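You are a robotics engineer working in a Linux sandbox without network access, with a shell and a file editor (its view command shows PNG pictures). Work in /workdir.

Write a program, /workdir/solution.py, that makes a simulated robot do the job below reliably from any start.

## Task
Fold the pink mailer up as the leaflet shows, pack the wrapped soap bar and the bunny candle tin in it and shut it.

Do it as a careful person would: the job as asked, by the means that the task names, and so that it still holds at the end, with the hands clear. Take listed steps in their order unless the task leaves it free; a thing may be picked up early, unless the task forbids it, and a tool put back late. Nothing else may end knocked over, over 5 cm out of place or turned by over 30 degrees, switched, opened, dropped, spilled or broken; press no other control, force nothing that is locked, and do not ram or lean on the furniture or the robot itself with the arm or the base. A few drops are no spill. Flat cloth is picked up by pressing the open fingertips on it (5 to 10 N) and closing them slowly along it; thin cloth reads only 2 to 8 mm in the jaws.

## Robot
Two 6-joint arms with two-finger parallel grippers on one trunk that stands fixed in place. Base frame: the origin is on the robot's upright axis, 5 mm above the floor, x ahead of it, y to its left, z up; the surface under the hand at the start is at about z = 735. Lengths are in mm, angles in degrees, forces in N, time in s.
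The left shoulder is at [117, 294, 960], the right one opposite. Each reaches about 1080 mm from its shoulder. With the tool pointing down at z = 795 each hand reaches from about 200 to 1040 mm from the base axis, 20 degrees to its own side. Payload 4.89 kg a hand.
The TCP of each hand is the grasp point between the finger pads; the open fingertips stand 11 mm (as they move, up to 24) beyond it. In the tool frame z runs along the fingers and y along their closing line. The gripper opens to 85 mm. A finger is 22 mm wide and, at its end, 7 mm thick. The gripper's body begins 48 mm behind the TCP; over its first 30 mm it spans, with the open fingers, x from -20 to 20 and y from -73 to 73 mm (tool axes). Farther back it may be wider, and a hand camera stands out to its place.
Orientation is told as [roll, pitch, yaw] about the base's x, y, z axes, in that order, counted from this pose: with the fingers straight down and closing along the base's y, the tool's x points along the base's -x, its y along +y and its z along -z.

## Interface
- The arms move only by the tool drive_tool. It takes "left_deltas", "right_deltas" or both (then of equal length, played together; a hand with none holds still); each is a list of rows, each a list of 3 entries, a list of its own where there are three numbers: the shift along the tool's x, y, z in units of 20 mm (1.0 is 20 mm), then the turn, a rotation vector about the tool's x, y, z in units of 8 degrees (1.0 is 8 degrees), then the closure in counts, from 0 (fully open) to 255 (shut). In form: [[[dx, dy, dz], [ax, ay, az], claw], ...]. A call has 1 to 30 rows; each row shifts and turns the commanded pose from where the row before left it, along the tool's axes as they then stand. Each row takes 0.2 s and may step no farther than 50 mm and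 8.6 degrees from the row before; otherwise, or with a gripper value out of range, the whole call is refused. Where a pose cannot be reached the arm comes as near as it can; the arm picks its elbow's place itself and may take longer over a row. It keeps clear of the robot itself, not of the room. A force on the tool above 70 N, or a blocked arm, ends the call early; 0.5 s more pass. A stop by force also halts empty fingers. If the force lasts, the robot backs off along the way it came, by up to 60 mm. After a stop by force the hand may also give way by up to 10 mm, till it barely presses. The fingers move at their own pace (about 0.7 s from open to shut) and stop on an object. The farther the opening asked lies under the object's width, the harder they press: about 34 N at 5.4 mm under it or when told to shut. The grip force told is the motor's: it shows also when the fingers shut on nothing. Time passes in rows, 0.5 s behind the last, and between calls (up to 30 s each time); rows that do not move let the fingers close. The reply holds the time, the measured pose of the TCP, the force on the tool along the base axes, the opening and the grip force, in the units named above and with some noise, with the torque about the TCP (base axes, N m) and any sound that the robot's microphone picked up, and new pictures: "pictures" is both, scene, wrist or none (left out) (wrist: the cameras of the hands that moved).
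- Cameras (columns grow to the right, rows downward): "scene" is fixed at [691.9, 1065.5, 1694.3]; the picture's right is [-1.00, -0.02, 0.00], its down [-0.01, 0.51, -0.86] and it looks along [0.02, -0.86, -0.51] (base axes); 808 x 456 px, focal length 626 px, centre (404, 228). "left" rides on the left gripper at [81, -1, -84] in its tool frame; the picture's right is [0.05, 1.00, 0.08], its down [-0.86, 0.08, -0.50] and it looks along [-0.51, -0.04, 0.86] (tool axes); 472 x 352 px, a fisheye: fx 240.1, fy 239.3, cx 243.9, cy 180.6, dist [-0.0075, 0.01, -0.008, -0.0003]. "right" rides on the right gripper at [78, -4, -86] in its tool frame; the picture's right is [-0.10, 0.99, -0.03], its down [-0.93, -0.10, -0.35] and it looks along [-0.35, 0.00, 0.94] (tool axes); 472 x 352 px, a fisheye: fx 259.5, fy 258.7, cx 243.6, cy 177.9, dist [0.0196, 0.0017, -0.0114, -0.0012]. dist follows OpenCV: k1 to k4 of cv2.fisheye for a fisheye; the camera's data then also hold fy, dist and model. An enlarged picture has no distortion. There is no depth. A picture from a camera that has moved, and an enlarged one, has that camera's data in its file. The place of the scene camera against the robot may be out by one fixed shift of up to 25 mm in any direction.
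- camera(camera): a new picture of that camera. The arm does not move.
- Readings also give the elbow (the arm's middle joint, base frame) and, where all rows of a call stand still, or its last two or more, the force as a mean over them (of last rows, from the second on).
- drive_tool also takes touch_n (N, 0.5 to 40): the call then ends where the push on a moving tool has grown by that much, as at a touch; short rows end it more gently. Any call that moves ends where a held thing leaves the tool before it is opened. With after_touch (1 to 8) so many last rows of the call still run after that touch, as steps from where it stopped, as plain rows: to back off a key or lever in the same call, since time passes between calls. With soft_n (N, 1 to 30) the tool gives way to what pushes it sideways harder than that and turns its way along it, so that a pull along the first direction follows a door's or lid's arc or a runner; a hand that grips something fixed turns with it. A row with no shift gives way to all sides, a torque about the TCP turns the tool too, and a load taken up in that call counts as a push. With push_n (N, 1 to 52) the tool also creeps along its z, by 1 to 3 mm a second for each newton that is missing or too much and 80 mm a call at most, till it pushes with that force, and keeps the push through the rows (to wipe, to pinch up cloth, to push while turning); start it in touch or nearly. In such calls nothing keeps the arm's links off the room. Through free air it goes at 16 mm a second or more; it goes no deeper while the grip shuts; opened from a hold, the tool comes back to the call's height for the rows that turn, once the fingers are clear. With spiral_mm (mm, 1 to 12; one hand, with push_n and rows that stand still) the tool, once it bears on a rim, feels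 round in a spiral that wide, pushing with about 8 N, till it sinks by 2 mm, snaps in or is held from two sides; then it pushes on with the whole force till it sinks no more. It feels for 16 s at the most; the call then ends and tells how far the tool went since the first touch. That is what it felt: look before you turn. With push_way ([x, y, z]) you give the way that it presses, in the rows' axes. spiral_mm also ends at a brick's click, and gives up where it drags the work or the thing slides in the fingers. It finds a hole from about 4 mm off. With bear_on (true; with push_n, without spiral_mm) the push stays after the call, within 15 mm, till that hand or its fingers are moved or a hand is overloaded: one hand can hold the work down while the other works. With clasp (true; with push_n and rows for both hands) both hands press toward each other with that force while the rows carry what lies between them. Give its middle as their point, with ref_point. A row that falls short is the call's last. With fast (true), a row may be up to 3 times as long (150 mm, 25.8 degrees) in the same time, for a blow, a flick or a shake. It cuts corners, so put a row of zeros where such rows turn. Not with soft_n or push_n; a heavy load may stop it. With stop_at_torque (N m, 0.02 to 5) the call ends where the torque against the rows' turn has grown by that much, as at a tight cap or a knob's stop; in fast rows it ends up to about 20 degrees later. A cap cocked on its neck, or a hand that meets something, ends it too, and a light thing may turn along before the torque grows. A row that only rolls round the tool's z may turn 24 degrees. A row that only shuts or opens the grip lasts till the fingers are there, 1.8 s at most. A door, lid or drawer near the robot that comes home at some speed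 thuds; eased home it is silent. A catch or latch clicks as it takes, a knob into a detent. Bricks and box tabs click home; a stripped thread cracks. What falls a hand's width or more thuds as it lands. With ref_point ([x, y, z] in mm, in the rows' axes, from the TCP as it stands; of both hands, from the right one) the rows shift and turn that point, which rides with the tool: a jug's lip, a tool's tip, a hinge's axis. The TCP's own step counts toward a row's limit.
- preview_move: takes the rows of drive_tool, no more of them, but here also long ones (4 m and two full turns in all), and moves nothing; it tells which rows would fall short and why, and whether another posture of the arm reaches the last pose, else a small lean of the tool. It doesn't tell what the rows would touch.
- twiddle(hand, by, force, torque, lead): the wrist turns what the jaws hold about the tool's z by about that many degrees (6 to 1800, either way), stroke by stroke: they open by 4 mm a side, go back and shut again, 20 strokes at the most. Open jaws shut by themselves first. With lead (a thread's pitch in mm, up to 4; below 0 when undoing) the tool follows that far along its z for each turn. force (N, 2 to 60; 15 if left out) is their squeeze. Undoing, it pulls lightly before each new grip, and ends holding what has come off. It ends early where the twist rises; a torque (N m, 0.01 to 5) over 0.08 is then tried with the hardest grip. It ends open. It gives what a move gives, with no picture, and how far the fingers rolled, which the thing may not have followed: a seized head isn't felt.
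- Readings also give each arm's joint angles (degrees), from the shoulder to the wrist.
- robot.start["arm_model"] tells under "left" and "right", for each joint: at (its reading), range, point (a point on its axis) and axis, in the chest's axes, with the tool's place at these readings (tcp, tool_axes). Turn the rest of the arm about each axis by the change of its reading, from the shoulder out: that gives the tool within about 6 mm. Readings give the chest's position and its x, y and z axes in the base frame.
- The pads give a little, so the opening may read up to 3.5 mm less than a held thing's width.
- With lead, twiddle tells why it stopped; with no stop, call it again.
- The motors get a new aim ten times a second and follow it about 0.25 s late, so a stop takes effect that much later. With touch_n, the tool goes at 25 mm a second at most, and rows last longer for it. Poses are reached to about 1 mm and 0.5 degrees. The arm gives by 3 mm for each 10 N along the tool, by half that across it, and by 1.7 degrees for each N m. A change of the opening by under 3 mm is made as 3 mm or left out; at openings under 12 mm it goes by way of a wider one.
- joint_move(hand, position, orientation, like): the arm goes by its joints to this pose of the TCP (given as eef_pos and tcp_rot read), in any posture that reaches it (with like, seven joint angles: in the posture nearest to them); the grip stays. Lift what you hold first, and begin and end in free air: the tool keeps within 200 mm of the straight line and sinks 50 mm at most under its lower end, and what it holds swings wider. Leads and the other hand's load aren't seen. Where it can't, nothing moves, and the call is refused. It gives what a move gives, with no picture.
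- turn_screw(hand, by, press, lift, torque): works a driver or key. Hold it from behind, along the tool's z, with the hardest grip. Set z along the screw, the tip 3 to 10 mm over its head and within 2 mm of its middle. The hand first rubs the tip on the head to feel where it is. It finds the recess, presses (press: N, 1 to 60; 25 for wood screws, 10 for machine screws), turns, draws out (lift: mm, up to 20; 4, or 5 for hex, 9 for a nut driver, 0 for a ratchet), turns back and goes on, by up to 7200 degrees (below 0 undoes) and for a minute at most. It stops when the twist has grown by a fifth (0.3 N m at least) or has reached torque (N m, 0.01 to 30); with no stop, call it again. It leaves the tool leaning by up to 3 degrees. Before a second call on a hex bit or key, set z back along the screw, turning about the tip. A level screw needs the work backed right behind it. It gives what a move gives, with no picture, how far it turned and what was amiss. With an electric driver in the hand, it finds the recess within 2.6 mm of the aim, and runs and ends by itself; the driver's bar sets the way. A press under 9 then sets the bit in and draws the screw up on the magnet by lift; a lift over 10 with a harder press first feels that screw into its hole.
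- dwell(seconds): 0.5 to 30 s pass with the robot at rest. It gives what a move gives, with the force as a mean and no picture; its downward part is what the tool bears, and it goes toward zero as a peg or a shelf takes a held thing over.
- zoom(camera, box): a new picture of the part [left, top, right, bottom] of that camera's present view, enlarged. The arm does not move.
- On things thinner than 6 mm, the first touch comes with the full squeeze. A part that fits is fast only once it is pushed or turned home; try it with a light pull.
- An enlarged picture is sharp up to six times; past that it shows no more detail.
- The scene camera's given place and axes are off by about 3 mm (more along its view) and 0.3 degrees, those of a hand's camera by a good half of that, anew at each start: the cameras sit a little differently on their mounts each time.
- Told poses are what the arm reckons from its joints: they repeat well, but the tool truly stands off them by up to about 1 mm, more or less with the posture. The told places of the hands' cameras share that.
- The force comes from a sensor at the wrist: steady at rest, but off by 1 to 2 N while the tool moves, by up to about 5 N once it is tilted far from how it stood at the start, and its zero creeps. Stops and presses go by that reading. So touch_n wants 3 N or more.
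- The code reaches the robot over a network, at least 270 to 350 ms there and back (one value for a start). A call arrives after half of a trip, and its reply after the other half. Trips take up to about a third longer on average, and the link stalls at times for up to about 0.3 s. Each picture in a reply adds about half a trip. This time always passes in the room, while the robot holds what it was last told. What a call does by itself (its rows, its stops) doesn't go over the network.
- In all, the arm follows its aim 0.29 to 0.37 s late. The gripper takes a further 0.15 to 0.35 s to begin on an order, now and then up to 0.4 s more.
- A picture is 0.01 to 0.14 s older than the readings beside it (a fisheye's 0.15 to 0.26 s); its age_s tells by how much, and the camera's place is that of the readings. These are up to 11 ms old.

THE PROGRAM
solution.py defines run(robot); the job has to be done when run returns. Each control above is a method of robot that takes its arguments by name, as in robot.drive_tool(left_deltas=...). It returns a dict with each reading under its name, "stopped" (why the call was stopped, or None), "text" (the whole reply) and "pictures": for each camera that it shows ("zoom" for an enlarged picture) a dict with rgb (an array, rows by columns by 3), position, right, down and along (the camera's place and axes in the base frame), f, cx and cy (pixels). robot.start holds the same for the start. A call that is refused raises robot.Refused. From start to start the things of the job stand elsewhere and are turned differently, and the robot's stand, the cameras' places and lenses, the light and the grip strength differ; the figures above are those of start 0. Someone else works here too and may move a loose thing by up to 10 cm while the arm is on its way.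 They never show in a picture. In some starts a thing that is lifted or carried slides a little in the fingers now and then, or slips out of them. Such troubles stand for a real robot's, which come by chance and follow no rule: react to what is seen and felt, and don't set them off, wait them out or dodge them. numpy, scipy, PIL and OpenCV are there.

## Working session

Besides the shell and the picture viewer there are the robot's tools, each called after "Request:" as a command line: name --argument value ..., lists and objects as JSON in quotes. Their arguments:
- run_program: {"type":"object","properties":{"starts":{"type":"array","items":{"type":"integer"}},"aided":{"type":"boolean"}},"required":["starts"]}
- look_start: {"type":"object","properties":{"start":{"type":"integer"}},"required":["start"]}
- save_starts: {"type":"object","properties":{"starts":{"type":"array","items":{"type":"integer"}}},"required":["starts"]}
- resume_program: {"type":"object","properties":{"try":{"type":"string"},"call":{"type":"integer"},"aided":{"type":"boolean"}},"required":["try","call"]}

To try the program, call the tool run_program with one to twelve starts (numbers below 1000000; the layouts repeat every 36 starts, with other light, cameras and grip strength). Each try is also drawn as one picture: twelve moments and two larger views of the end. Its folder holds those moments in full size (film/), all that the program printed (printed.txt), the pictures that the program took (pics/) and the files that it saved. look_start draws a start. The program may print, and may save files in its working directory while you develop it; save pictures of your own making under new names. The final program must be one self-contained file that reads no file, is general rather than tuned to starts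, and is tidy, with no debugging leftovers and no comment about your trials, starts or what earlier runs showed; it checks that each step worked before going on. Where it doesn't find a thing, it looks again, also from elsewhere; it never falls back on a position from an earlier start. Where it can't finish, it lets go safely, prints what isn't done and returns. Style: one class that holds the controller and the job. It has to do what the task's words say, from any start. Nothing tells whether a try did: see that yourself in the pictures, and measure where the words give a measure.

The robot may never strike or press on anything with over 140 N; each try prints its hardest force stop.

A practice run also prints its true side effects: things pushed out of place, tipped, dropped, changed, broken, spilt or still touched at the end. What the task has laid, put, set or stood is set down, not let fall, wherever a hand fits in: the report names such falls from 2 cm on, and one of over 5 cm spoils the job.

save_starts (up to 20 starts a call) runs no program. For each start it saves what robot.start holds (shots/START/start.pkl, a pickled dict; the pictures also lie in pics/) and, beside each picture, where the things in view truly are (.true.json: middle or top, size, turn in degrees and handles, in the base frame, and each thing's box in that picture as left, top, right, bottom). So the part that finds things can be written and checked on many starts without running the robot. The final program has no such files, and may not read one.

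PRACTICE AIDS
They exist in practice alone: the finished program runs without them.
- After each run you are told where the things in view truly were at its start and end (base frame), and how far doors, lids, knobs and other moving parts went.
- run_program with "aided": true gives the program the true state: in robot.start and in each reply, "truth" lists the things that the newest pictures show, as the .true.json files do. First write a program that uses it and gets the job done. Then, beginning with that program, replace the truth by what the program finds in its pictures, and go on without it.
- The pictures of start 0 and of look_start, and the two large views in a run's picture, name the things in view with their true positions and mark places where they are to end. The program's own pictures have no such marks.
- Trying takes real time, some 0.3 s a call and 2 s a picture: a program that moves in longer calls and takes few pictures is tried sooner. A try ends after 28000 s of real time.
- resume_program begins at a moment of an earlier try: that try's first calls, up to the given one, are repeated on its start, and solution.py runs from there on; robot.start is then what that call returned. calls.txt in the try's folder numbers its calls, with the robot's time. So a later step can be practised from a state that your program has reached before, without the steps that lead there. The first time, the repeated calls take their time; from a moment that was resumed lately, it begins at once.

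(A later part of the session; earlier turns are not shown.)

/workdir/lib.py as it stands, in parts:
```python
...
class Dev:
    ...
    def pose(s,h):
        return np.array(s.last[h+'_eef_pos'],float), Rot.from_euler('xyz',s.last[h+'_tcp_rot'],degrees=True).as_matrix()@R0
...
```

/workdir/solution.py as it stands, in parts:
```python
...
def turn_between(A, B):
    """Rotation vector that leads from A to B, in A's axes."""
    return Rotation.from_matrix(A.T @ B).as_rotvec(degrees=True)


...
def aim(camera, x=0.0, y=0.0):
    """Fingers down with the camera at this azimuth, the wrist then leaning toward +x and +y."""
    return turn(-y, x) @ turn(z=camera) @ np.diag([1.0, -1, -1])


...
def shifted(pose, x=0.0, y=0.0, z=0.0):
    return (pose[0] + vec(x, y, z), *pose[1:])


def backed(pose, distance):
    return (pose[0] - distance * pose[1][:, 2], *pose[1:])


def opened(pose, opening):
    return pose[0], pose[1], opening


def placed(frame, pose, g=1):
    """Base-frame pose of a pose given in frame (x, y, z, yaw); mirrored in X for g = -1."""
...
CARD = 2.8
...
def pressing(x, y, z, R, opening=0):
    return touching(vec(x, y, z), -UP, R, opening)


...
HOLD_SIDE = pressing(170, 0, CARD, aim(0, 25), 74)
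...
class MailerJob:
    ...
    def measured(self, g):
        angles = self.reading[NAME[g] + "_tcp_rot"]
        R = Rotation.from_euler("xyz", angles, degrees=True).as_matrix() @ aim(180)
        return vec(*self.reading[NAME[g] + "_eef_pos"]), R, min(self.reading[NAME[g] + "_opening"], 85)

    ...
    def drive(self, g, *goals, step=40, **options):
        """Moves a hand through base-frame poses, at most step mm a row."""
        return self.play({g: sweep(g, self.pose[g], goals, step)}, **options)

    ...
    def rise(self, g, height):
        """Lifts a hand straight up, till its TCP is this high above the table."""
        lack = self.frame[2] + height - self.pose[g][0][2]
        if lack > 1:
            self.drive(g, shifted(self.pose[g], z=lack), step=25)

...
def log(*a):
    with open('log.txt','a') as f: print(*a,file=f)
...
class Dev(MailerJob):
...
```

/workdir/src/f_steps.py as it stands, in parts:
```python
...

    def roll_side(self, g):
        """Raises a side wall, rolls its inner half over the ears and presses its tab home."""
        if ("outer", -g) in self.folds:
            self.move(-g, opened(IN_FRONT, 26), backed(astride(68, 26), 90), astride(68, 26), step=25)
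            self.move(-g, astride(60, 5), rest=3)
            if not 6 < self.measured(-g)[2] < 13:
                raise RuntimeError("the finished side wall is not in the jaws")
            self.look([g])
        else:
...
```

```bash
cd /workdir && for f in runs/04[012]_start*/log.txt; do echo "## $f"; grep -B4 -A2 'heard: click' $f | grep -E 'roll_side|click' | sed 's/  */ /g; s/\[ /[/g; s/roll_side//' | cut -c1-90 | tr '\n' '|' | cut -c1-900; echo; done; grep -B6 'passed its limit' runs/040_start[34]/log.txt | cut -c1-170
```

```text
## runs/040_start0/log.txt
#154 :1215 r e[0 0 0] F[-1 -1 0] o15 |#156 :1218 l e[2 4 22] F[-4 1 44] o0 riw=121 rwt=57 |#157 :1218 r e[2 0 0] F[3 1 1] o10 | ! 158 heard: click stopped in row 9 (right hand): the held thing left the tool; the comma|#159 :1218 l e[1 5 22] F[-6 3 43] o0 riw=94 rwt=87 |#160 :1218 r e[1 0 13] F[6 1 35] o10 riw=89 rwt=91 |#184 :1215 l e[0 -1 0] F[3 -4 4] o14 liw=122 lwt=55 |#185 :1218 l e[1 -1 0] F[4 -4 3] o10 liw=120 lwt=60 |#187 :1218 r e[0 1 4] F[-1 1 11] o9 | ! 188 heard: click |#188 :1218 l e[1 -1 12] F[0 -5 23] o10 lfe=90 liw=95 lwt=86 |#189 :1223 l e[1 -1 16] F[-2 -8 30] o10 liw=90 lwt=91 |

## runs/040_start1/log.txt

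## runs/040_start10/log.txt

## runs/040_start2/log.txt

## runs/040_start3/log.txt

## runs/040_start4/log.txt

## runs/041_start4/log.txt

## runs/042_start1/log.txt
#152 :1224 l e[0 1 20] F[-5 -4 48] o0 riw=121 rwt=58 |#153 :1224 r e[1 0 -1] F[2 3 0] o9 |#154 :1224 r e[0 0 14] F[5 -2 25] o9 riw=115 rwt=64 | ! 155 heard: click |#155 :1224 r e[1 0 18] F[6 -4 33] o10 P@[0.1 1.6 1.7] y-0.2 t0 riw=100 rwt=81 |#156 :1229 r e[0 -1 14] F[5 -4 27] o9 riw=86 rwt=95 |#183 :1224 l e[0 0 15] F[-2 -2 31] o10 liw=109 lwt=71 |#184 :1224 l e[0 0 20] F[-3 -4 46] o10 liw=104 lwt=76 |#185 :1224 l e[0 0 0] F[2 -2 -1] o10 P@[-1. 1.3 4.7] y-0.8 t2 liw=102 lwt=79 |#186 :1224 l e[0 0 2] F[1 0 0] o10 P@[-0.3 0. 1.7] y0.2 t0 liw=108 lwt=72 | ! 187 heard: click |#187 :1224 l e[0 -1 16] F[-1 0 38] o9 liw=86 lwt=95 |#188 :1229 l e[0 -1 14] F[-1 -2 36] o9 |

## runs/042_start10/log.txt
#188 :1224 r e[1 -1 17] F[5 -4 40] o9 riw=112 rwt=68 |#189 :1224 r e[1 -1 21] F[6 0 50] o9 |#190 :1224 r e[1 0 -3] F[2 1 -7] o9 |#191 :1224 r e[1 -1 -3] F[-1 3 -1] o10 riw=118 rwt=61 | ! 192 heard: click |#192 :1224 r e[1 -2 16] F[0 -1 39] o9 riw=85 rwt=95 |#193 :1229 r e[1 -2 14] F[1 1 36] o9 |#214 :1218 r e[0 0 3] F[0 1 6] o9 P@[-0.4 0.8 1.4] y0.3 t0 liw=130 lwt=36 |#215 :1218 l e[0 -1 -1] F[2 1 1] o20 |#216 :1221 l e[1 -2 1] F[2 -1 2] o12 liw=123 lwt=52 |#217 :1224 l e[0 -1 1] F[0 -2 5] o9 liw=120 lwt=59 | ! 218 heard: click |#218 :1224 l e[1 0 13] F[-1 0 26] o10 P@[1.6 1.9 1.4] y-0.7 t0 liw=99 lwt=81 |#219 :1229 l e[1 0 15] F[-3 -1 34] o10 liw=90 lwt=90 |

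## runs/042_start2/log.txt
#147 :1221 r e[-1 -1 1] F[-2 -1 4] o14 |#148 :1224 r e[0 -1 1] F[2 -1 5] o11 rwt=53 |#149 :1224 r e[1 -1 13] F[5 -1 37] o10 riw=109 rwt=70 |#150 :1224 r e[1 -1 18] F[5 -2 51] o10 riw=104 rwt=77 | ! 151 heard: click |#151 :1224 r e[1 0 -4] F[2 -1 -9] o10 P@[0.9 1.5 4.7] y1.4 t1 riw=100 rwt=80 |

## runs/042_start3/log.txt

## runs/042_start7/log.txt
#148 :1221 r e[-1 -1 0] F[-3 -2 1] o13 |#149 :1224 r e[0 0 1] F[-1 0 1] o10 riw=122 rwt=56 |#150 :1224 r e[1 -1 12] F[2 -3 28] o9 riw=110 rwt=70 |#151 :1224 r e[1 -1 17] F[2 -5 49] o9 | ! 152 heard: click |#152 :1224 r e[0 0 -4] F[-2 0 -9] o10 P@[0.5 0.8 3.4] y0.5 t2 low=2 riw=98 rwt=83 |

## runs/042_start8/log.txt
#175 :1217 r e[1 0 1] F[1 -1 2] o0 |#176 :1218 r e[0 0 2] F[-3 0 4] o20 riw=131 rwt=33 |#177 :1221 r e[0 0 1] F[-4 -2 3] o14 riw=123 rwt=53 |#178 :1224 r e[0 0 0] F[-4 0 2] o10 riw=120 rwt=59 | ! 179 heard: click |#179 :1224 r e[0 0 11] F[-2 -1 29] o10 rfe=90 riw=89 rwt=91 |#180 :1229 r e[0 0 14] F[-2 0 36] o10 riw=86 rwt=95 |#202 :1221 r e[-1 0 3] F[-2 1 7] o9 liw=123 lwt=51 |#203 :1221 l e[0 0 0] F[4 -1 -1] o15 |#204 :1224 l e[0 -1 1] F[4 -2 1] o10 liw=120 lwt=59 | ! 205 heard: click |#205 :1224 l e[0 -1 11] F[2 -4 27] o10 liw=89 lwt=91 |#206 :1229 l e[0 -1 14] F[2 -3 34] o10 liw=86 lwt=95 |

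runs/040_start3/log.txt-   scan rfe -6
runs/040_start3/log.txt-   fit#116 n2 q0.86 bk:85 ft:86 lbe:-23 ld:1 lfe:-30 tk:33 | P@[0.2 0.  2.5] y0.3 t0 lbe=-25 lfe=-30 rbe=89 rfe=92 tf=35
runs/040_start3/log.txt-== 6 fold the right ears in #1 call 116 t306 cpu13 [537.   32.2 737.5 -91.3]
runs/040_start3/log.txt-#117 hold:644 l e[0 0 0] F[0 0 1] o74  
runs/040_start3/log.txt-#118 hold:645 l e[ 0 -1  0] F[-1  0  0] o74  
runs/040_start3/log.txt-#119 hold:647 l e[ 1  1 10] F[ 3 -2 30] o83  
runs/040_start3/log.txt:     ! 120  stopped in row 2 (left hand): the force on the tool passed its limit a
runs/040_start3/log.txt-#120 hold:652 l e[0 0 0] F[-5 -1 14] o77  
runs/040_start3/log.txt:FAIL 6 RuntimeError('a move was stopped (stopped in row 2 (left hand): the force on the tool passed its limit at 88 N (the readings are from after
--
runs/040_start4/log.txt-#134 roll_side:1206 r e[1 0 0] F[0 0 0] o0  
runs/040_start4/log.txt-#135 lift_flap:1047 r e[0 1 4] F[ 1 -3 10] o0  
runs/040_start4/log.txt-#136 lift_flap:1051 r e[5 1 3] F[14 -3  8] o0  
runs/040_start4/log.txt-#137 lift_flap:1053 r e[6 1 5] F[17 -3 12] o0 riw=42 rwt=2 
runs/040_start4/log.txt-#138 lift_flap:1056 r e[0 0 0] F[-1  0  0] o0 riw=18 
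runs/040_start4/log.txt-#139 lift_flap:1059 r e[0 0 0] F[ 2 -1  0] o0 riw=49 row=5 rwt=14 
runs/040_start4/log.txt:     ! 140  stopped in row 14 (left hand): the force on the tool passed its limit 
runs/040_start4/log.txt-#140 roll_side:1208 r e[0 0 0] F[ 1 -1  1] o0 bw=73 l=-1 riw=36 rlw=10 row=56 rwt=8 
runs/040_start4/log.txt:FAIL 8 RuntimeError('a move was stopped (stopped in row 14 (left hand): the force on the tool passed its limit at 112 N (the readings are from aft
```

```bash
cd /workdir && ls runs/042_start3/film runs/042_start3/pics | head -50; RETRY=0 ./mk 7 042_start3 6; sed -n 78,104p runs/042_start3/log.txt | cut -c1-150
```

```text
runs/042_start3/film:
00_0s.png
01_22s.png
02_39s.png
03_67s.png
04_83s.png
05_101s.png
06_121s.png
07_146s.png
08_173s.png
09_209s.png
10_249s.png
11_284s.png

runs/042_start3/pics:
000_left.json
000_left.png
000_right.json
000_right.png
000_scene.json
000_scene.png
001_right.json
001_right.png
002_left.json
002_left.png
004_right.json
004_right.png
005_left.json
005_left.png
008_right.json
008_right.png
009_left.json
009_left.png
018_left.json
018_left.png
031_left.json
031_left.png
039_right.json
039_right.png
053_right.json
053_right.png
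063_right.json
063_right.png
064_left.json
064_left.png
068_right.json
068_right.png
070_right.json
070_right.png
073_right.json
resume 042_start3 call 95
== 5 fold the back wall up #0 call 74 t188 cpu8 [542.2  30.1 738.5 -90.9]
#75 fold_back_wall:1147 r e[1 1 0] F[1 2 2] o0 tf=35 
#76 fold_back_wall:1148 r e[0 5 6] F[-1 15 15] o0 bw=94 l=10 tf=26 
#77 fold_back_wall:1150 r e[0 1 0] F[-1  1  3] o0 bw=45 l=1 tf=35 
#78 fold_back_wall:1151 l e[-1  0 -1] F[0 1 0] o74  
#79 hold:648 l e[-1 -1 -1] F[0 1 0] o74  
#80 hold:649 l e[-1  0 -1] F[-1  1  0] o74  
#81 hold:651 l e[-1  0 12] F[ 4 -4 35] o76  
#82 hold:656 l e[-2  2 17] F[-1 -4 47] o76  
#83 fold_back_wall:1153 r e[0 1 0] F[0 2 4] o0 bw=98 l=6 
#84 fold_back_wall:1154 r e[-1  2  0] F[-1  2  3] o0 bw=108 
#85 fold_back_wall:1155 r e[-1  2  1] F[-1  3  3] o0 bw=124 l=1 
#86 fold_back_wall:1156 r e[ 1 10 11] F[ 4 18 20] o0 P@[ 0.2 -2.2  1.5] y-0.1 t0 bw=143 lbe=-10 rbe=-10 
#89 fold_back_wall:1158 r e[-2  2  0] F[-1  0 -1] o85 bw=90 fw=81 lbe=-20 
     ! 90  stopped in row 4 (left hand): the held thing left the tool; the comman
#91 rise:627 r e[ 0 -1  0] F[-1  1  0] o85  
#92 rise:627 l e[0 0 0] F[-1  0  0] o73  
#93 gather:643 r e[ 0 -1  0] F[0 1 0] o85 l e[0 0 0] F[0 0 0] o85 rbe=-20 
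   scan bk 90.34288074361118
   scan ft 82.60551672509925
   scan rbe -21
   scan lbe -18
   fit#95 n2 q0.92 bk:90 ft:83 | P@[0.1 0.7 1.5] y0.7 t0 lbe=-20 lfe=-22 rbe=-20 rfe=-22 tf=35
== 6 fold the right ears in #0 call 95 t252 cpu10 [539.3  30.1 738.5 -91.7]
#96 hold:648 l e[0 0 0] F[-1  1  0] o74  
#97 hold:649 l e[0 0 0] F[-1  1  0] o74  
#98 hold:651 l e[ 0  2 11] F[ 7  2 21] o77  
```

View /workdir/runs/042_start3/film.png

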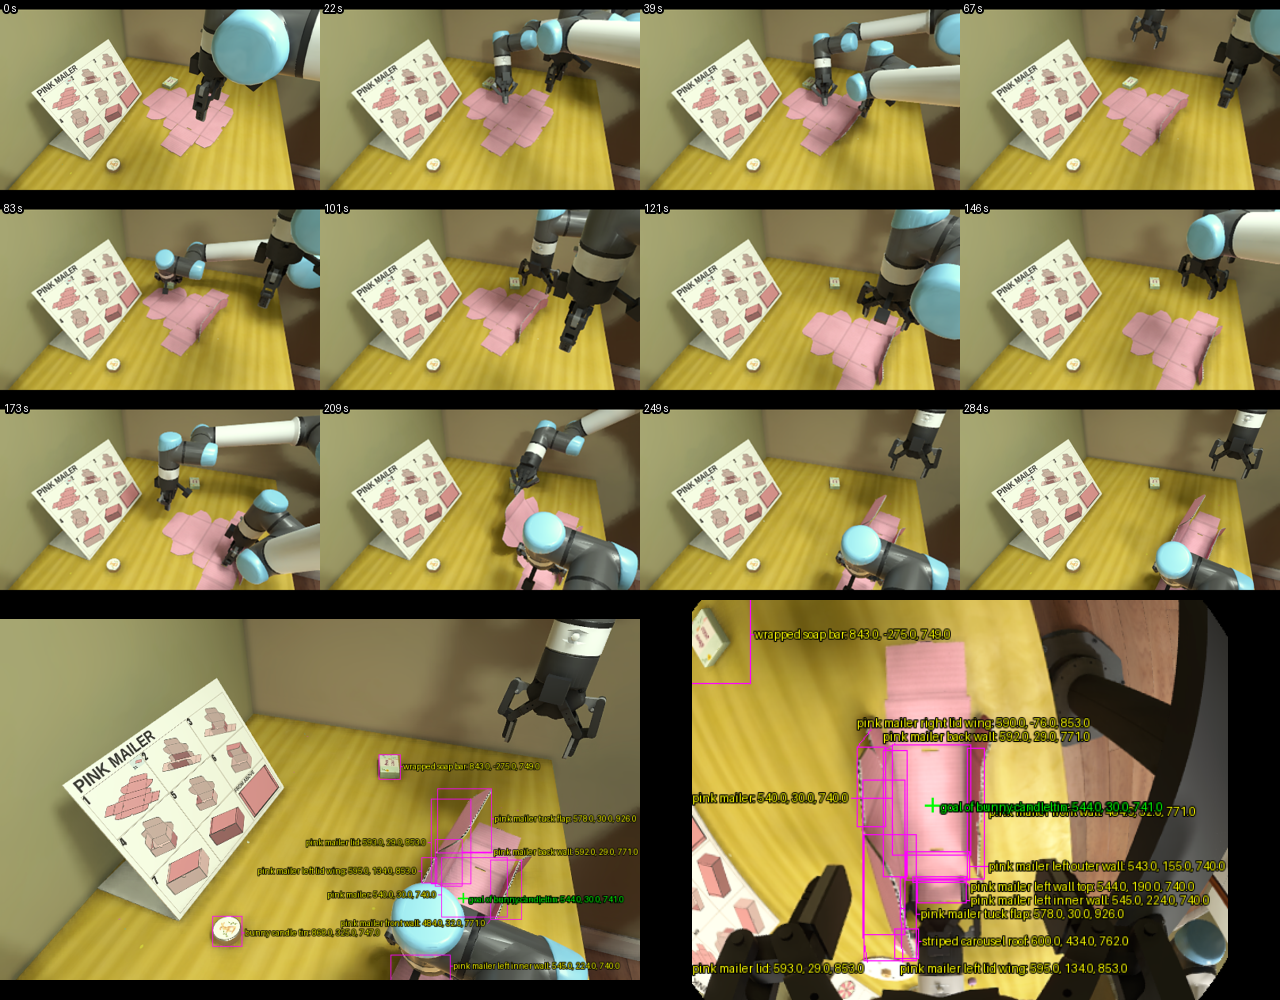

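```bash
cd /workdir && cat > exp1.py <<'E'
def work(s):
    g=-1
    for tag,P in (('side',HOLD_SIDE),('side85',pressing(170,0,CARD,aim(0,25),85)),('lean12',pressing(175,0,CARD,aim(0,12),74)),('x190',pressing(190,0,CARD,aim(0,25),66))):
        log('--',tag); P=placed(s.frame,P,g)
        try:
            s.drive(g,backed(P,70)); s.pose[g]=opened(s.measured(g),P[2]); s.drive(g,shifted(P,z=6))
            for z in (0,-4,-8,-11,-14,-17,-20):
                s.drive(g,shifted(P,z=z)); log('     z',z,s.reading['left_wrist_torque'],s.reading['left_gripper_force'],turn_between(s.pose[g][1],s.measured(g)[1]))
        except RuntimeError as e: log(str(e)[:150])
        s.rise(g,100)
Dev.work=work
E
cat exp1.py >> solution.py
```

```text
(no output)
```

Request:
resume_program --try "042_start3" --call 95 --aided true

```text
start 3: the program ran to its end; ended at 311 s after 43 calls; force stops 0; side effects: none; picture: runs/043_start3/film.png
truly, at the start (base frame, mm): pink mailer middle [719.0, -62.0, 740.0], turned -94.0 degrees; wrapped soap bar middle [952.0, -210.0, 749.0], turned 88.0 degrees; pink mailer inside top [723.0, -63.0, 741.0], turned -94.0 degrees; bunny candle tin middle [868.0, 325.0, 747.0], turned -80.0 degrees; pink mailer right inner wall middle [704.0, -256.0, 740.0], turned to -0.0 degrees (shut 90.0, open 0.0); pink mailer right wall top middle [707.0, -222.0, 740.0], turned to -0.0 degrees (shut 90.0, open 0.0); pink mailer right front ear middle [629.0, -168.0, 740.0], turned to -0.0 degrees (shut 90.0, open 0.0); pink mailer right outer wall middle [709.0, -187.0, 740.0], turned to -0.0 degrees (shut 90.0, open 0.0); pink mailer left inner wall middle [733.0, 131.0, 740.0], turned to -0.0 degrees (shut 90.0, open 0.0);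 pink mailer left front ear middle [646.0, 56.0, 740.0], turned to -0.0 degrees (shut 90.0, open 0.0); pink mailer left wall top middle [731.0, 97.0, 740.0], turned to -0.0 degrees (shut 90.0, open 0.0); pink mailer left outer wall middle [728.0, 62.0, 740.0], turned to -0.0 degrees (shut 90.0, open 0.0); pink mailer right back ear middle [791.0, -181.0, 740.0], turned to 0.0 degrees (shut 90.0, open 0.0); striped carousel roof middle [600.0, 434.0, 762.0], turned -126.0 degrees; pink mailer front wall middle [636.0, -56.0, 740.0], turned to 0.0 degrees (shut 90.0, open 0.0); pink mailer left back ear middle [808.0, 44.0, 740.0], turned to 0.0 degrees (shut 90.0, open 0.0)
truly, at the end (base frame, mm): pink mailer middle [539.0, 31.0, 740.0], turned -91.0 degrees; wrapped soap bar middle [843.0, -275.0, 749.0], turned 118.0 degrees; pink mailer inside top [543.0, 31.0, 741.0], turned -91.0 degrees; bunny candle tin middle [868.0, 325.0, 747.0], turned -80.0 degrees; pink mailer left lid wing middle [593.0, 135.0, 853.0], turned to 0.1 degrees (shut 90.0, open 0.0); pink mailer left inner wall middle [542.0, 225.0, 740.0], turned to 0.4 degrees (shut 90.0, open 0.0); pink mailer left wall top middle [542.0, 191.0, 740.0], turned to -0.4 degrees (shut 90.0, open 0.0); pink mailer left outer wall middle [541.0, 156.0, 740.0], turned to 0.0 degrees (shut 90.0, open 0.0); pink mailer left back ear middle [600.0, 141.0, 770.0], turned to -19.5 degrees (shut 90.0, open 0.0); pink mailer left front ear middle [477.0, 143.0, 768.0], turned to -22.1 degrees (shut 90.0, open 0.0); pink mailer tuck flap middle [576.0, 30.0, 926.0], turned to 34.6 degrees (shut 90.0, open 0.0); pink mailer right lid wing middle [590.0, -75.0, 853.0], turned to 0.1 degrees (shut 90.0, open 0.0);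 pink mailer lid middle [591.0, 30.0, 853.0], turned to -0.0 degrees (shut 90.0, open 0.0); pink mailer back wall middle [591.0, 30.0, 771.0], turned to 89.8 degrees (shut 90.0, open 0.0); pink mailer front wall middle [483.0, 32.0, 771.0], turned to 81.4 degrees (shut 90.0, open 0.0); striped carousel roof middle [600.0, 434.0, 762.0], turned -126.0 degrees
truly, parts that move: pink mailer right inner wall turns from 90 (shut) to 0 (open) degrees: -0 at the start, -0 to -0 on the way, -0 at the end; pink mailer right wall top turns from 90 (shut) to 0 (open) degrees: -0 at the start, -0 to -0 on the way, 0 at the end; pink mailer right front ear turns from 90 (shut) to 0 (open) degrees: -0 at the start, -45.3 to -0 on the way, -22.1 at the end; pink mailer right outer wall turns from 90 (shut) to 0 (open) degrees: -0 at the start, -0 to 0.8 on the way, 0 at the end; pink mailer left inner wall turns from 90 (shut) to 0 (open) degrees: -0 at the start, -0 to 0.9 on the way, 0.4 at the end; pink mailer left front ear turns from 90 (shut) to 0 (open) degrees: -0 at the start, -45.3 to -0 on the way, -22.1 at the end; pink mailer left wall top turns from 90 (shut) to 0 (open) degrees: -0 at the start, -0.8 to -0 on the way, -0.4 at the end; pink mailer left outer wall turns from 90 (shut) to 0 (open) degrees: -0 at the start, -0 to 0.1 on the way, 0 at the end
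```

```bash
cd /workdir && sed 's/  */ /g; s/\[ /[/g' runs/043_start3/log.txt | grep -v rise | awk '/^#/{printf "%s",$0;next}{print}' | sed 's/#[0-9]* work:[0-9]*//g' | cut -c1-190
```

```text
-- side
 l e[0 0 0] F[0 1 0] o74 B@[-304.4 319.9 8.5] y11.7 t0 P@[0.1 0.7 1.5] y0.7 t0 bw=90 fw=81 lbe=-20 lfe=-22 tf=35 W@[296. 312.5 10.5] y-150.3 t0  l e[1 0 0] F[0 0 0] o74  l e[0 0 0] F[0 0 3] 
 l e[0 0 4] F[1 -1 11] o75  z -4 [-0.03, 0.04, 0.0] 4.3 [0.1 -0.1 0. ]
 l e[0 0 7] F[1 -3 21] o75  z -8 [-0.05, 0.15, -0.01] 9.6 [0.2 -0.1 0. ]
 l e[0 1 11] F[1 -5 29] o74  z -11 [0.03, 0.25, 0.05] 14.3 [0.1 -0.2 0.1]
 l e[1 2 11] F[3 -2 34] o79  z -14 [0.07, 0.3, 0.06] 18.9 [0. -0.2 0.1]
 l e[0 2 16] F[0 -4 43] o73  z -17 [0.12, 0.48, 0.03] 19.8 [0.1 -0.1 0.1]
 l e[0 2 19] F[0 -5 50] o73  z -20 [0.09, 0.64, -0.02] 23.2 [0.1 -0.1 0.1]
 ! 105 stopped in row 4 (left hand): the held thing left the tool; the comman
-- side85
 l e[0 0 0] F[0 1 0] o85  l e[0 0 -1] F[0 1 0] o85  l e[0 0 0] F[0 0 2] o85  z 0 [-0.04, 0.03, 0.05] 0.4 [-0.1 -0. 0.1]
 l e[0 0 4] F[0 -1 10] o85  z -4 [0.0, 0.14, 0.02] 1.9 [-0.1 -0. 0.1]
 l e[0 0 8] F[1 -4 22] o85  z -8 [0.08, 0.2, 0.03] 2.4 [-0.1 -0. 0.1]
 l e[0 0 11] F[1 -6 31] o85  z -11 [0.07, 0.28, 0.01] 3.0 [-0.1 -0. 0.1]
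 l e[0 0 13] F[2 -7 36] o85  z -14 [0.17, 0.3, 0.03] 3.5 [-0.1 0.1 0.1]
 l e[0 0 16] F[3 -9 45] o85  z -17 [0.21, 0.36, 0.05] 4.2 [-0.1 0.1 0.1]
 l e[0 0 19] F[5 -8 52] o85  z -20 [0.19, 0.49, 0.04] 4.0 [-0.1 -0. 0.1]
-- lean12
 l e[-1 0 0] F[0 1 0] o74  l e[0 0 0] F[0 0 1] o74  l e[0 0 0] F[0 0 2] o74  z 0 [-0.06, 0.08, 0.05] 1.4 [-0.2 0.2 0.1]
 l e[0 0 4] F[0 -1 11] o75  z -4 [0.04, 0.18, 0.01] 3.9 [-0.2 0.2 0.1]
 l e[0 1 7] F[0 -3 21] o74  z -8 [0.09, 0.34, 0.04] 10.2 [0.1 0.5 0.1]
 l e[0 1 10] F[-1 -4 26] o75  z -11 [0.17, 0.37, 0.03] 12.3 [0.1 0.6 0.1]
 l e[0 1 13] F[-1 -5 34] o75  z -14 [0.26, 0.48, 0.01] 17.2 [0.3 0.7 0.1]
 l e[0 2 16] F[-1 -5 41] o76  z -17 [0.27, 0.68, -0.01] 21.2 [0.4 0.7 0. ]
 l e[0 2 18] F[2 -5 49] o76  z -20 [0.35, 0.78, 0.01] 24.3 [0.5 0.7 0. ]
 ! 126 stopped in row 4 (left hand): the held thing left the tool; the comman
-- x190
 l e[0 -1 1] F[0 0 0] o66  l e[1 0 -1] F[-1 1 0] o66  l e[0 0 0] F[-1 0 2] o66  z 0 [-0.08, 0.06, 0.0] 0.9 [-0.2 -0.1 -0.2]
 l e[0 0 4] F[0 -1 12] o67  z -4 [-0.07, 0.11, 0.01] 3.4 [-0.2 -0.2 -0.2]
 l e[0 1 7] F[-3 -3 29] o70  z -8 [0.0, 0.57, 0.06] 18.0 [-0.1 -0. -0.2]
 l e[-1 2 10] F[0 -1 30] o66  z -11 [0.0, 0.32, -0.06] 10.7 [-0. -0.1 -0.1]
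 l e[-1 2 13] F[-1 -2 38] o67  z -14 [0.02, 0.35, -0.03] 13.7 [-0. -0.1 -0.1]
 l e[-1 2 16] F[0 -3 46] o67  z -17 [0.04, 0.47, -0.05] 17.5 [0.1 -0.1 -0.1]
 l e[-1 2 19] F[0 -3 52] o67  z -20 [0.07, 0.57, -0.1] 20.6 [0.1 -0.1 -0.1]
 ! 137 stopped in row 4 (left hand): the held thing left the tool; the comman
END t311 P@[-0.9 -0.4 1.5] y0.7 t0 bw=90 fw=81 lbe=-20 lfe=-22 tf=35
```

```bash
cd /workdir && ./L 8 1 'scan|fit|FAIL|==' | head -22; ./L 10 1 'scan|fit|FAIL|==' | head -10;  ./L 8 15 | head -50; cat vw.py t5.py
```

```text
## /workdir/runs/042_start8
== 1 fold the front wall up #0 call 8 t7 cpu2 [689.7 -67.3 742.3 315. ]
 scan ft 0
 fit#14 n1 q0.99 | P@[-0.2 0.6 1.9] y-0.1 t0
 scan ft 114
 scan rfe -24
 scan lfe -24
 fit#23 n1 q0.99 ft:115 | P@[0. 1.8 1.5] y-0.3 t0 fw=88 lfe=-13
FAIL 1 RuntimeError('the fold front stands at 115 degrees')
== 1 fold the front wall up #1 call 26 t61 cpu4 [694.7 -66.2 743.5 315.3]
 fit#34 n6 q0.95 ft:92 | P@[1.9 0.8 1.5] y-0.2 t0 fw=88 lfe=-13 rfe=-13
 scan ft 114
 fit#40 n1 q0.99 ft:116 | P@[0.2 0.6 2.2] y-0.2 t0 fw=88 lfe=-13
 scan ft 99
 scan rfe -24
 scan lfe -24
 fit#46 n1 q0.97 ft:98 | P@[0.1 0.2 1.6] y-0.4 t0 fw=90 lfe=-18
== 2 move the mailer to a free spot #0 call 47 t116 cpu8 [698.7 -64.1 743.4 315.4]
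 scan ft 108
 fit#59 n1 q0.80 ft:112 | P@[-0.3 -2.5 1.6] y-0.6 t0 fw=90 lfe=-18 rfe=-18
 scan ft 93
 fit#67 n2 q0.86 ft:92 | P@[-0.8 -0.5 1.6] y-0.2 t0 fw=90 lfe=-18 rfe=-18
## /workdir/runs/042_start10
== 1 fold the front wall up #0 call 8 t8 cpu2 [671.3 -472. 746.5 62.6]
 scan ft 3
 fit#15 n1 q1.00 | P@[-2. -1.3 1.9] y0.4 t0
 scan ft 117
 scan rfe -24
 scan lfe -27
 fit#24 n1 q1.00 ft:114 | P@[-2.9 -1.3 1.3] y0.4 t0 fw=89 rfe=-15
FAIL 1 RuntimeError('the fold front stands at 114 degrees')
== 1 fold the front wall up #1 call 27 t65 cpu4 [669.2 -465.9 746.7 62.6]
## /workdir/runs/042_start8
== 15 shut the lid #0 call 286 t774 cpu32 [481. -39.6 743.4 -86.4]
#289 hold:651 l e[1 1 10] F[-2 -1 26] o0 
#290 hold:656 l e[2 1 14] F[0 -5 36] o0 
 scan ld 0
 fit#291 n1 q0.99 ld:-1 | P@[-0.2 -0.6 1.6] y0.6 t0 bw=89 fw=90 lbe=90 lfe=90 liw=86 llw=97 low=90 lwt=93 rlw=96 rwt=90 tf=35
#294 shut:1356 r e[0 -1 2] F[0 -1 5] o51 bw=91 l=28 tf=107 
#295 shut:1360 r e[-1 -2 1] F[-2 0 4] o50 l=31 tf=109 
#296 shut:1360 r e[0 -1 2] F[-1 0 6] o50 l=40 tf=113 
#297 shut:1360 r e[0 -1 3] F[-1 -1 7] o50 l=49 tf=116 
#298 shut:1360 r e[-1 -2 3] F[-2 -3 9] o50 l=58 
#299 shut:1360 r e[0 -2 3] F[-2 -3 8] o50 l=64 
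 ! 300 stopped in row 4 (right hand): the held thing left the tool; the comma
#301 shut:1360 l e[2 2 14] F[3 0 37] o0 B@[23.4 3.8 12.6] y143.5 t0 l=68 tf=105 
#303 shut:1360 r e[0 2 1] F[-1 4 3] o50 l=74 tf=102 
#304 shut:1360 r e[0 5 8] F[1 9 16] o50 B@[24.8 -6.3 12.6] y138.5 t0 P@[1.6 -8.9 1.6] y-4.5 t0 W@[-46.9 1.1 13.6] y82.5 t0 
#305 shut:1363 r e[-1 9 19] F[4 13 43] o56 B@[25.1 -18.4 12.6] y133.5 t0 P@[2. -19. 1.6] y-10.5 t0 tf=109 W@[-45.3 -5.1 13.6] y77.5 t0 
 ! 307 stopped in row 3 (right hand): the held thing left the tool; the comma
#308 rise:627 l e[1 1 14] F[0 -5 38] o0 llw=104 tf=101 W@[-41.3 -5.3 13.6] y78.5 t0 
#310 rise:627 l e[0 0 -1] F[0 1 0] o0 W@[-43.3 -6.2 13.6] y78.5 t0 
 scan ld 78
 fit#313 n2 q0.88 ld:76 | P@[-0. 0.6 1.6] y-0.2 t0 lbe=90 lfe=89 liw=86 llw=104 low=90 lwt=93 l=76 rbe=90 riw=89 rlw=96 row=90 rwt=90
FAIL 15 RuntimeError('the fold lid stands at 76 degrees')
 scan ld 78.62767815426326
 scan tk 18
 fit#316 n2 q0.80 ld:76 | P@[-0.1 0.6 1.6] y0.0 t0 lbe=90 lfe=89 liw=86 llw=104 low=90 lwt=93 l=76 rfe=89 riw=89 rlw=96 row=90 rwt=90
== 15 shut the lid #1 call 316 t840 cpu34 [460.4 -42.1 743.4 -97. ]
#319 hold:651 l e[1 1 10] F[-1 -4 29] o0 
#320 hold:656 l e[1 2 12] F[0 -2 33] o0 
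 scan ld 96
 fit#321 n1 q0.67 ld:96 | P@[-0. 1.4 1.6] y-0.0 t0 bw=91 fw=90 lbe=90 lfe=90 liw=86 llw=103 low=90 lwt=93 l=76 rlw=96 rwt=90 tf=101
#324 shut:1356 r e[0 0 0] F[-2 1 1] o50 llw=97 
#327 shut:1360 r e[0 0 0] F[-2 1 3] o50 l=80 tf=98 
#328 shut:1360 r e[0 1 0] F[-2 0 2] o50 l=85 tf=94 
#329 shut:1360 r e[0 0 0] F[-2 -1 3] o50 l=88 tf=92 
#333 shut:1363 r e[-1 5 7] F[3 6 20] o52 l=92 tf=88 
#336 rise:627 l e[0 0 -1] F[0 2 0] o0 B@[21.7 4.2 12.6] y143.0 t0 P@[-0.9 -0.6 1.6] y0.0 t0 
 scan ld 90.0
 fit#339 n2 q0.99 ld:90 | P@[-0.5 0.4 1.6] y0.1 t0 lbe=90 lfe=89 liw=86 llw=97 low=90 lwt=93 l=91 rfe=89 riw=89 rlw=96 row=90 rwt=90
END t897 P@[-0.5 0.4 1.6] y0.1 t0 lbe=90 lfe=89 liw=86 llw=97 low=90 lwt=93 l=91 rfe=89 riw=89 rlw=96 row=90 rwt=90
# vw.py out run:call ... : pictures with the truth outline (green) and paleness
import pickle,glob,sys,os
exec(''.join(open(f).read() for f in sorted(glob.glob('/workdir/src/[a-f]*.py'))))
np.set_printoptions(precision=1,suppress=True,linewidth=200)
TN={'front':'front wall','back':'back wall','lid':'lid','tuck':'tuck flap'}
for g in HANDS: TN.update({(k,g):NAME[g]+' '+v for k,v in {'front ear':'front ear','back ear':'back ear','outer':'outer wall','rim':'wall top','inner':'inner wall','wing':'lid wing'}.items()})
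class Rb: start=pickle.load(open('/workdir/shots/4/start.pkl','rb'))
def lv(a):
    r,n=a.split(':'); r=r.replace('_','_start') if 'start' not in r else r
    pic,me,other,st,T=pickle.load(open(f'/workdir/runs/{r}/view{int(n):03d}.pkl','rb')); g=pic['hand']
    j=MailerJob(Rb); j.__dict__.update(st); j.me=me
    v=make_view(pic,g,me,posture(-g,*stacked([other]))[2][0])
    if 'pink mailer' in T:
        m=T['pink mailer']; j.tf=vec(*m['centre'][:2],m['foot_top_z'][0],m['yaw']); j.tfolds={k:T['pink mailer '+n]['now'] for k,n in TN.items() if 'pink mailer '+n in T}
    j.T=T; return j,v
def draw(j,v):
    im=cv2.resize(v['rgb'][:,:,::-1]//np.where(np.isnan(v['pale']),2,1)[...,None].astype(np.uint8),None,fx=1.5,fy=1.5,interpolation=cv2.INTER_CUBIC)
    m=silhouette(j.frame,j.folds,lambda q:1.5*project(v,q,j.mount[v['hand']])+.25,im.shape); im[(cv2.dilate(m,np.ones((3,3)))>m)&(np.indices(m.shape).sum(0)%2==0)]=(0,255,0); return im
def sheet(ims,cols=2,f='/workdir/v/a.png'):
    ims=ims+[ims[0]*0]*(-len(ims)%cols); cv2.imwrite(f,np.vstack([np.hstack(ims[i:i+cols]) for i in range(0,len(ims),cols)]))
if __name__=='__main__': sheet([draw(*lv(a)) for a in sys.argv[1:]])
# t5.py run... : replay look() on the saved views, against the truth
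exec(open('/workdir/vw.py').read().split("if __name__")[0])
from multiprocessing import Pool
import time
def short(n): return n[0]+n[-1] if isinstance(n,str) else 'lr'[n[1]>0]+''.join(w[0] for w in n[0].split())
def groups(r):
    N=sorted(int(f[-7:-4]) for f in glob.glob(f'/workdir/runs/{r.replace("_","_start")}/view*.pkl')); G=[]
    for n in N:
        if n<12: continue
        if G and G[-1][-1]==n-1: G[-1].append(n)
        else: G.append([n])
    return G
def one(a):
    r,G,prev=a; cv2.setNumThreads(1)
    JV=[lv(f'{r}:{n}') for n in G]; j=JV[-1][0]; V=[v for _,v in JV]
    if len(G)==1 and norm(j.local(j.me[0],V[0]['hand'])-LOOKOUT[0])>30 and 'tuck' in j.folds: return None,None
    old=lv(f'{r}:{prev}')[0].folds if prev else j.folds
    moved=[n for n in j.folds if abs(j.folds[n]-old.get(n,0))>30 and n[0] not in('rim','inner') and not(n=='tuck' and j.folds[n]>80)]
    for n in j.folds:
        if n not in moved and old.get(n)==j.folds[n] and n in j.tfolds: j.folds[n]=j.tfolds[n]+np.random.randn()*2
    j.springy&={"front","back"} if "front" in j.springy else {"lid"}
    if "front" in j.folds and "front" not in j.springy: j.folds["front"]=90
    j.frame=j.frame+vec(*eval(os.environ.get('D','0,0,0,0')))
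    it=iter(V); j.photo=lambda g:next(it); Q=[]; f=j.fit
    j.fit=lambda *a,**k:(Q.append(f(*a,**k)),Q[-1])[1]; t=time.process_time()
    try: j.look(G,*moved); e=''
    except RuntimeError as x: e='LOST'
    d=j.local(j.tf[:3])
    return f'{r}:{G[0]} n{len(G)} q{Q[-1]:.2f}{"*"*(len(Q)>2)} e{d[0]:.1f},{d[1]:.1f},{wrap(j.tf[3]-j.frame[3]):.1f} {e} '+' '.join('%s%s:%.0f/%.0f'%('>'*(n in moved),short(n),j.folds[n],j.tfolds.get(n,999)) for n in j.folds if n in moved or abs(j.folds[n]-j.tfolds.get(n,999))>5),[draw(j,v)[:,150:570] for v in V]
if __name__=='__main__':
    A=[]
    for r in sys.argv[1:]:
        r,*only=r.split(':'); G=groups(r); A+=[(r,g,G[i-1][0] if i else 0) for i,g in enumerate(G) if not only or str(g[0]) in only]
    ims=[]
    with Pool(os.cpu_count()) as P:
        for s,im in P.imap(one,A):
            if s: print(s); ims+=im
    if len(ims)<9: sheet(ims,min(4,len(ims)))
```

```bash
cd /workdir && ./L 1 10 | head -50
```

```text
## /workdir/runs/042_start1
== 10 pack the soap #0 call 195 t517 cpu18 [608.3 177.4 741.3 -72.2]
 plan soap [985.5 -16. 738.3 141.3] room-1 g-1 [141.3 -21.9 17.5] [215. -19.7 64. ]
 plan soap [985.5 -16. 738.3 141.3] room15 g1 [165.3 -36.8 9.6] [215. -22.7 63.7]
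 plan soap [985.5 -16. 738.3 141.3] room15 g1 [165.3 -36.8 9.6] [215. -22.7 63.7]
 plan soap [981.4 -15.6 741.3 142.1] room20 g1 [166.1 -36.9 9.1] [215. -22.7 63.7]
#200 take:1264 r e[-1 1 -1] F[0 -1 0] o85 W@[244.9 260.2 9.7] y-145.8 t0 
#202 grip:620 r e[-2 1 2] F[-3 1 4] o37 W@[251.9 255.8 9.7] y-152.8 t0 
FAIL 10 RuntimeError('the soap is not in the jaws')
 scan ld 0
 fit#208 n2 q0.91 ld:-0 | P@[-0.6 -2.4 1.7] y0.1 t0 lfe=90 liw=86 low=90 lwt=93 rfe=90 riw=88 row=90 rwt=92 tf=35
== 10 pack the soap #1 call 208 t554 cpu21 [608.5 177.2 741.3 -72.1]
 scan ld 0
 fit#210 n1 q0.99 ld:-1 | P@[0.1 -1.8 1.7] y0.2 t0 bw=89 fw=91 liw=86 lwt=93 rfe=90 riw=88 row=90 rwt=92 tf=35
 contents 0
 plan soap [981.4 -15.6 741.3 142.1] room0 g-1 [142.1 -22.1 17.2] [215. -19.7 64. ]
 plan soap [981.4 -15.6 741.3 142.1] room20 g1 [166.1 -36.9 9.1] [215. -22.7 63.7]
 plan soap [981.4 -15.6 741.3 142.1] room20 g1 [166.1 -36.9 9.1] [215. -22.7 63.7]
 plan soap [928.4 15.4 741.3 135. ] room23 g-1 [135. -14.1 14.1] [215. -17. 63.8]
 plan soap [928.6 15.6 741.3 135. ] room23 g-1 [135. -14.1 14.1] [215. -17. 63.8]
#221 convey:1279 l e[1 -1 2] F[1 0 -1] o49 W@[215.6 -11.1 45.7] y-90.8 t0 
 ! 222 stopped in row 8 (left hand): the force on the tool changed by as much
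#222 lower:663 l e[0 0 0] F[1 0 0] o49 W@[215.9 -10.2 9.7] y-90.8 t0 
 plan soap [663.1 -31.2 741.3 -162.2] room25 g1 [-162.2 -26.7 -8.6] [215. -19.7 64. ]
 plan soap [663.1 -28.6 741.3 17.1] room25 g1 [-162.9 -26.8 -8.2] [215. -19.7 64. ]
 plan soap [663.1 -28.5 741.3 18.4] room25 g1 [-161.6 -26.6 -8.9] [215. -19.7 64. ]
FAIL 10 RuntimeError('the soap was not found')
END t652 P@[0.1 -1.8 1.7] y0.2 t0 bw=89 fw=91 lbe=89 lfe=90 liw=86 low=90 lwt=93 rwt=92 tf=35
```

```bash
cd /workdir && ls runs/042_start1/view2[2-5]*; export OMP_NUM_THREADS=1 OPENBLAS_NUM_THREADS=1; python3 vw.py 042_1:227 042_8:23
```

```text
runs/042_start1/view227.pkl
runs/042_start1/view230.pkl
runs/042_start1/view231.pkl
runs/042_start1/view233.pkl
runs/042_start1/view234.pkl
runs/042_start1/view237.pkl
runs/042_start1/view240.pkl
runs/042_start1/view241.pkl
runs/042_start1/view243.pkl
runs/042_start1/view244.pkl
runs/042_start1/view247.pkl
runs/042_start1/view250.pkl
runs/042_start1/view251.pkl
runs/042_start1/view253.pkl
runs/042_start1/view254.pkl
```

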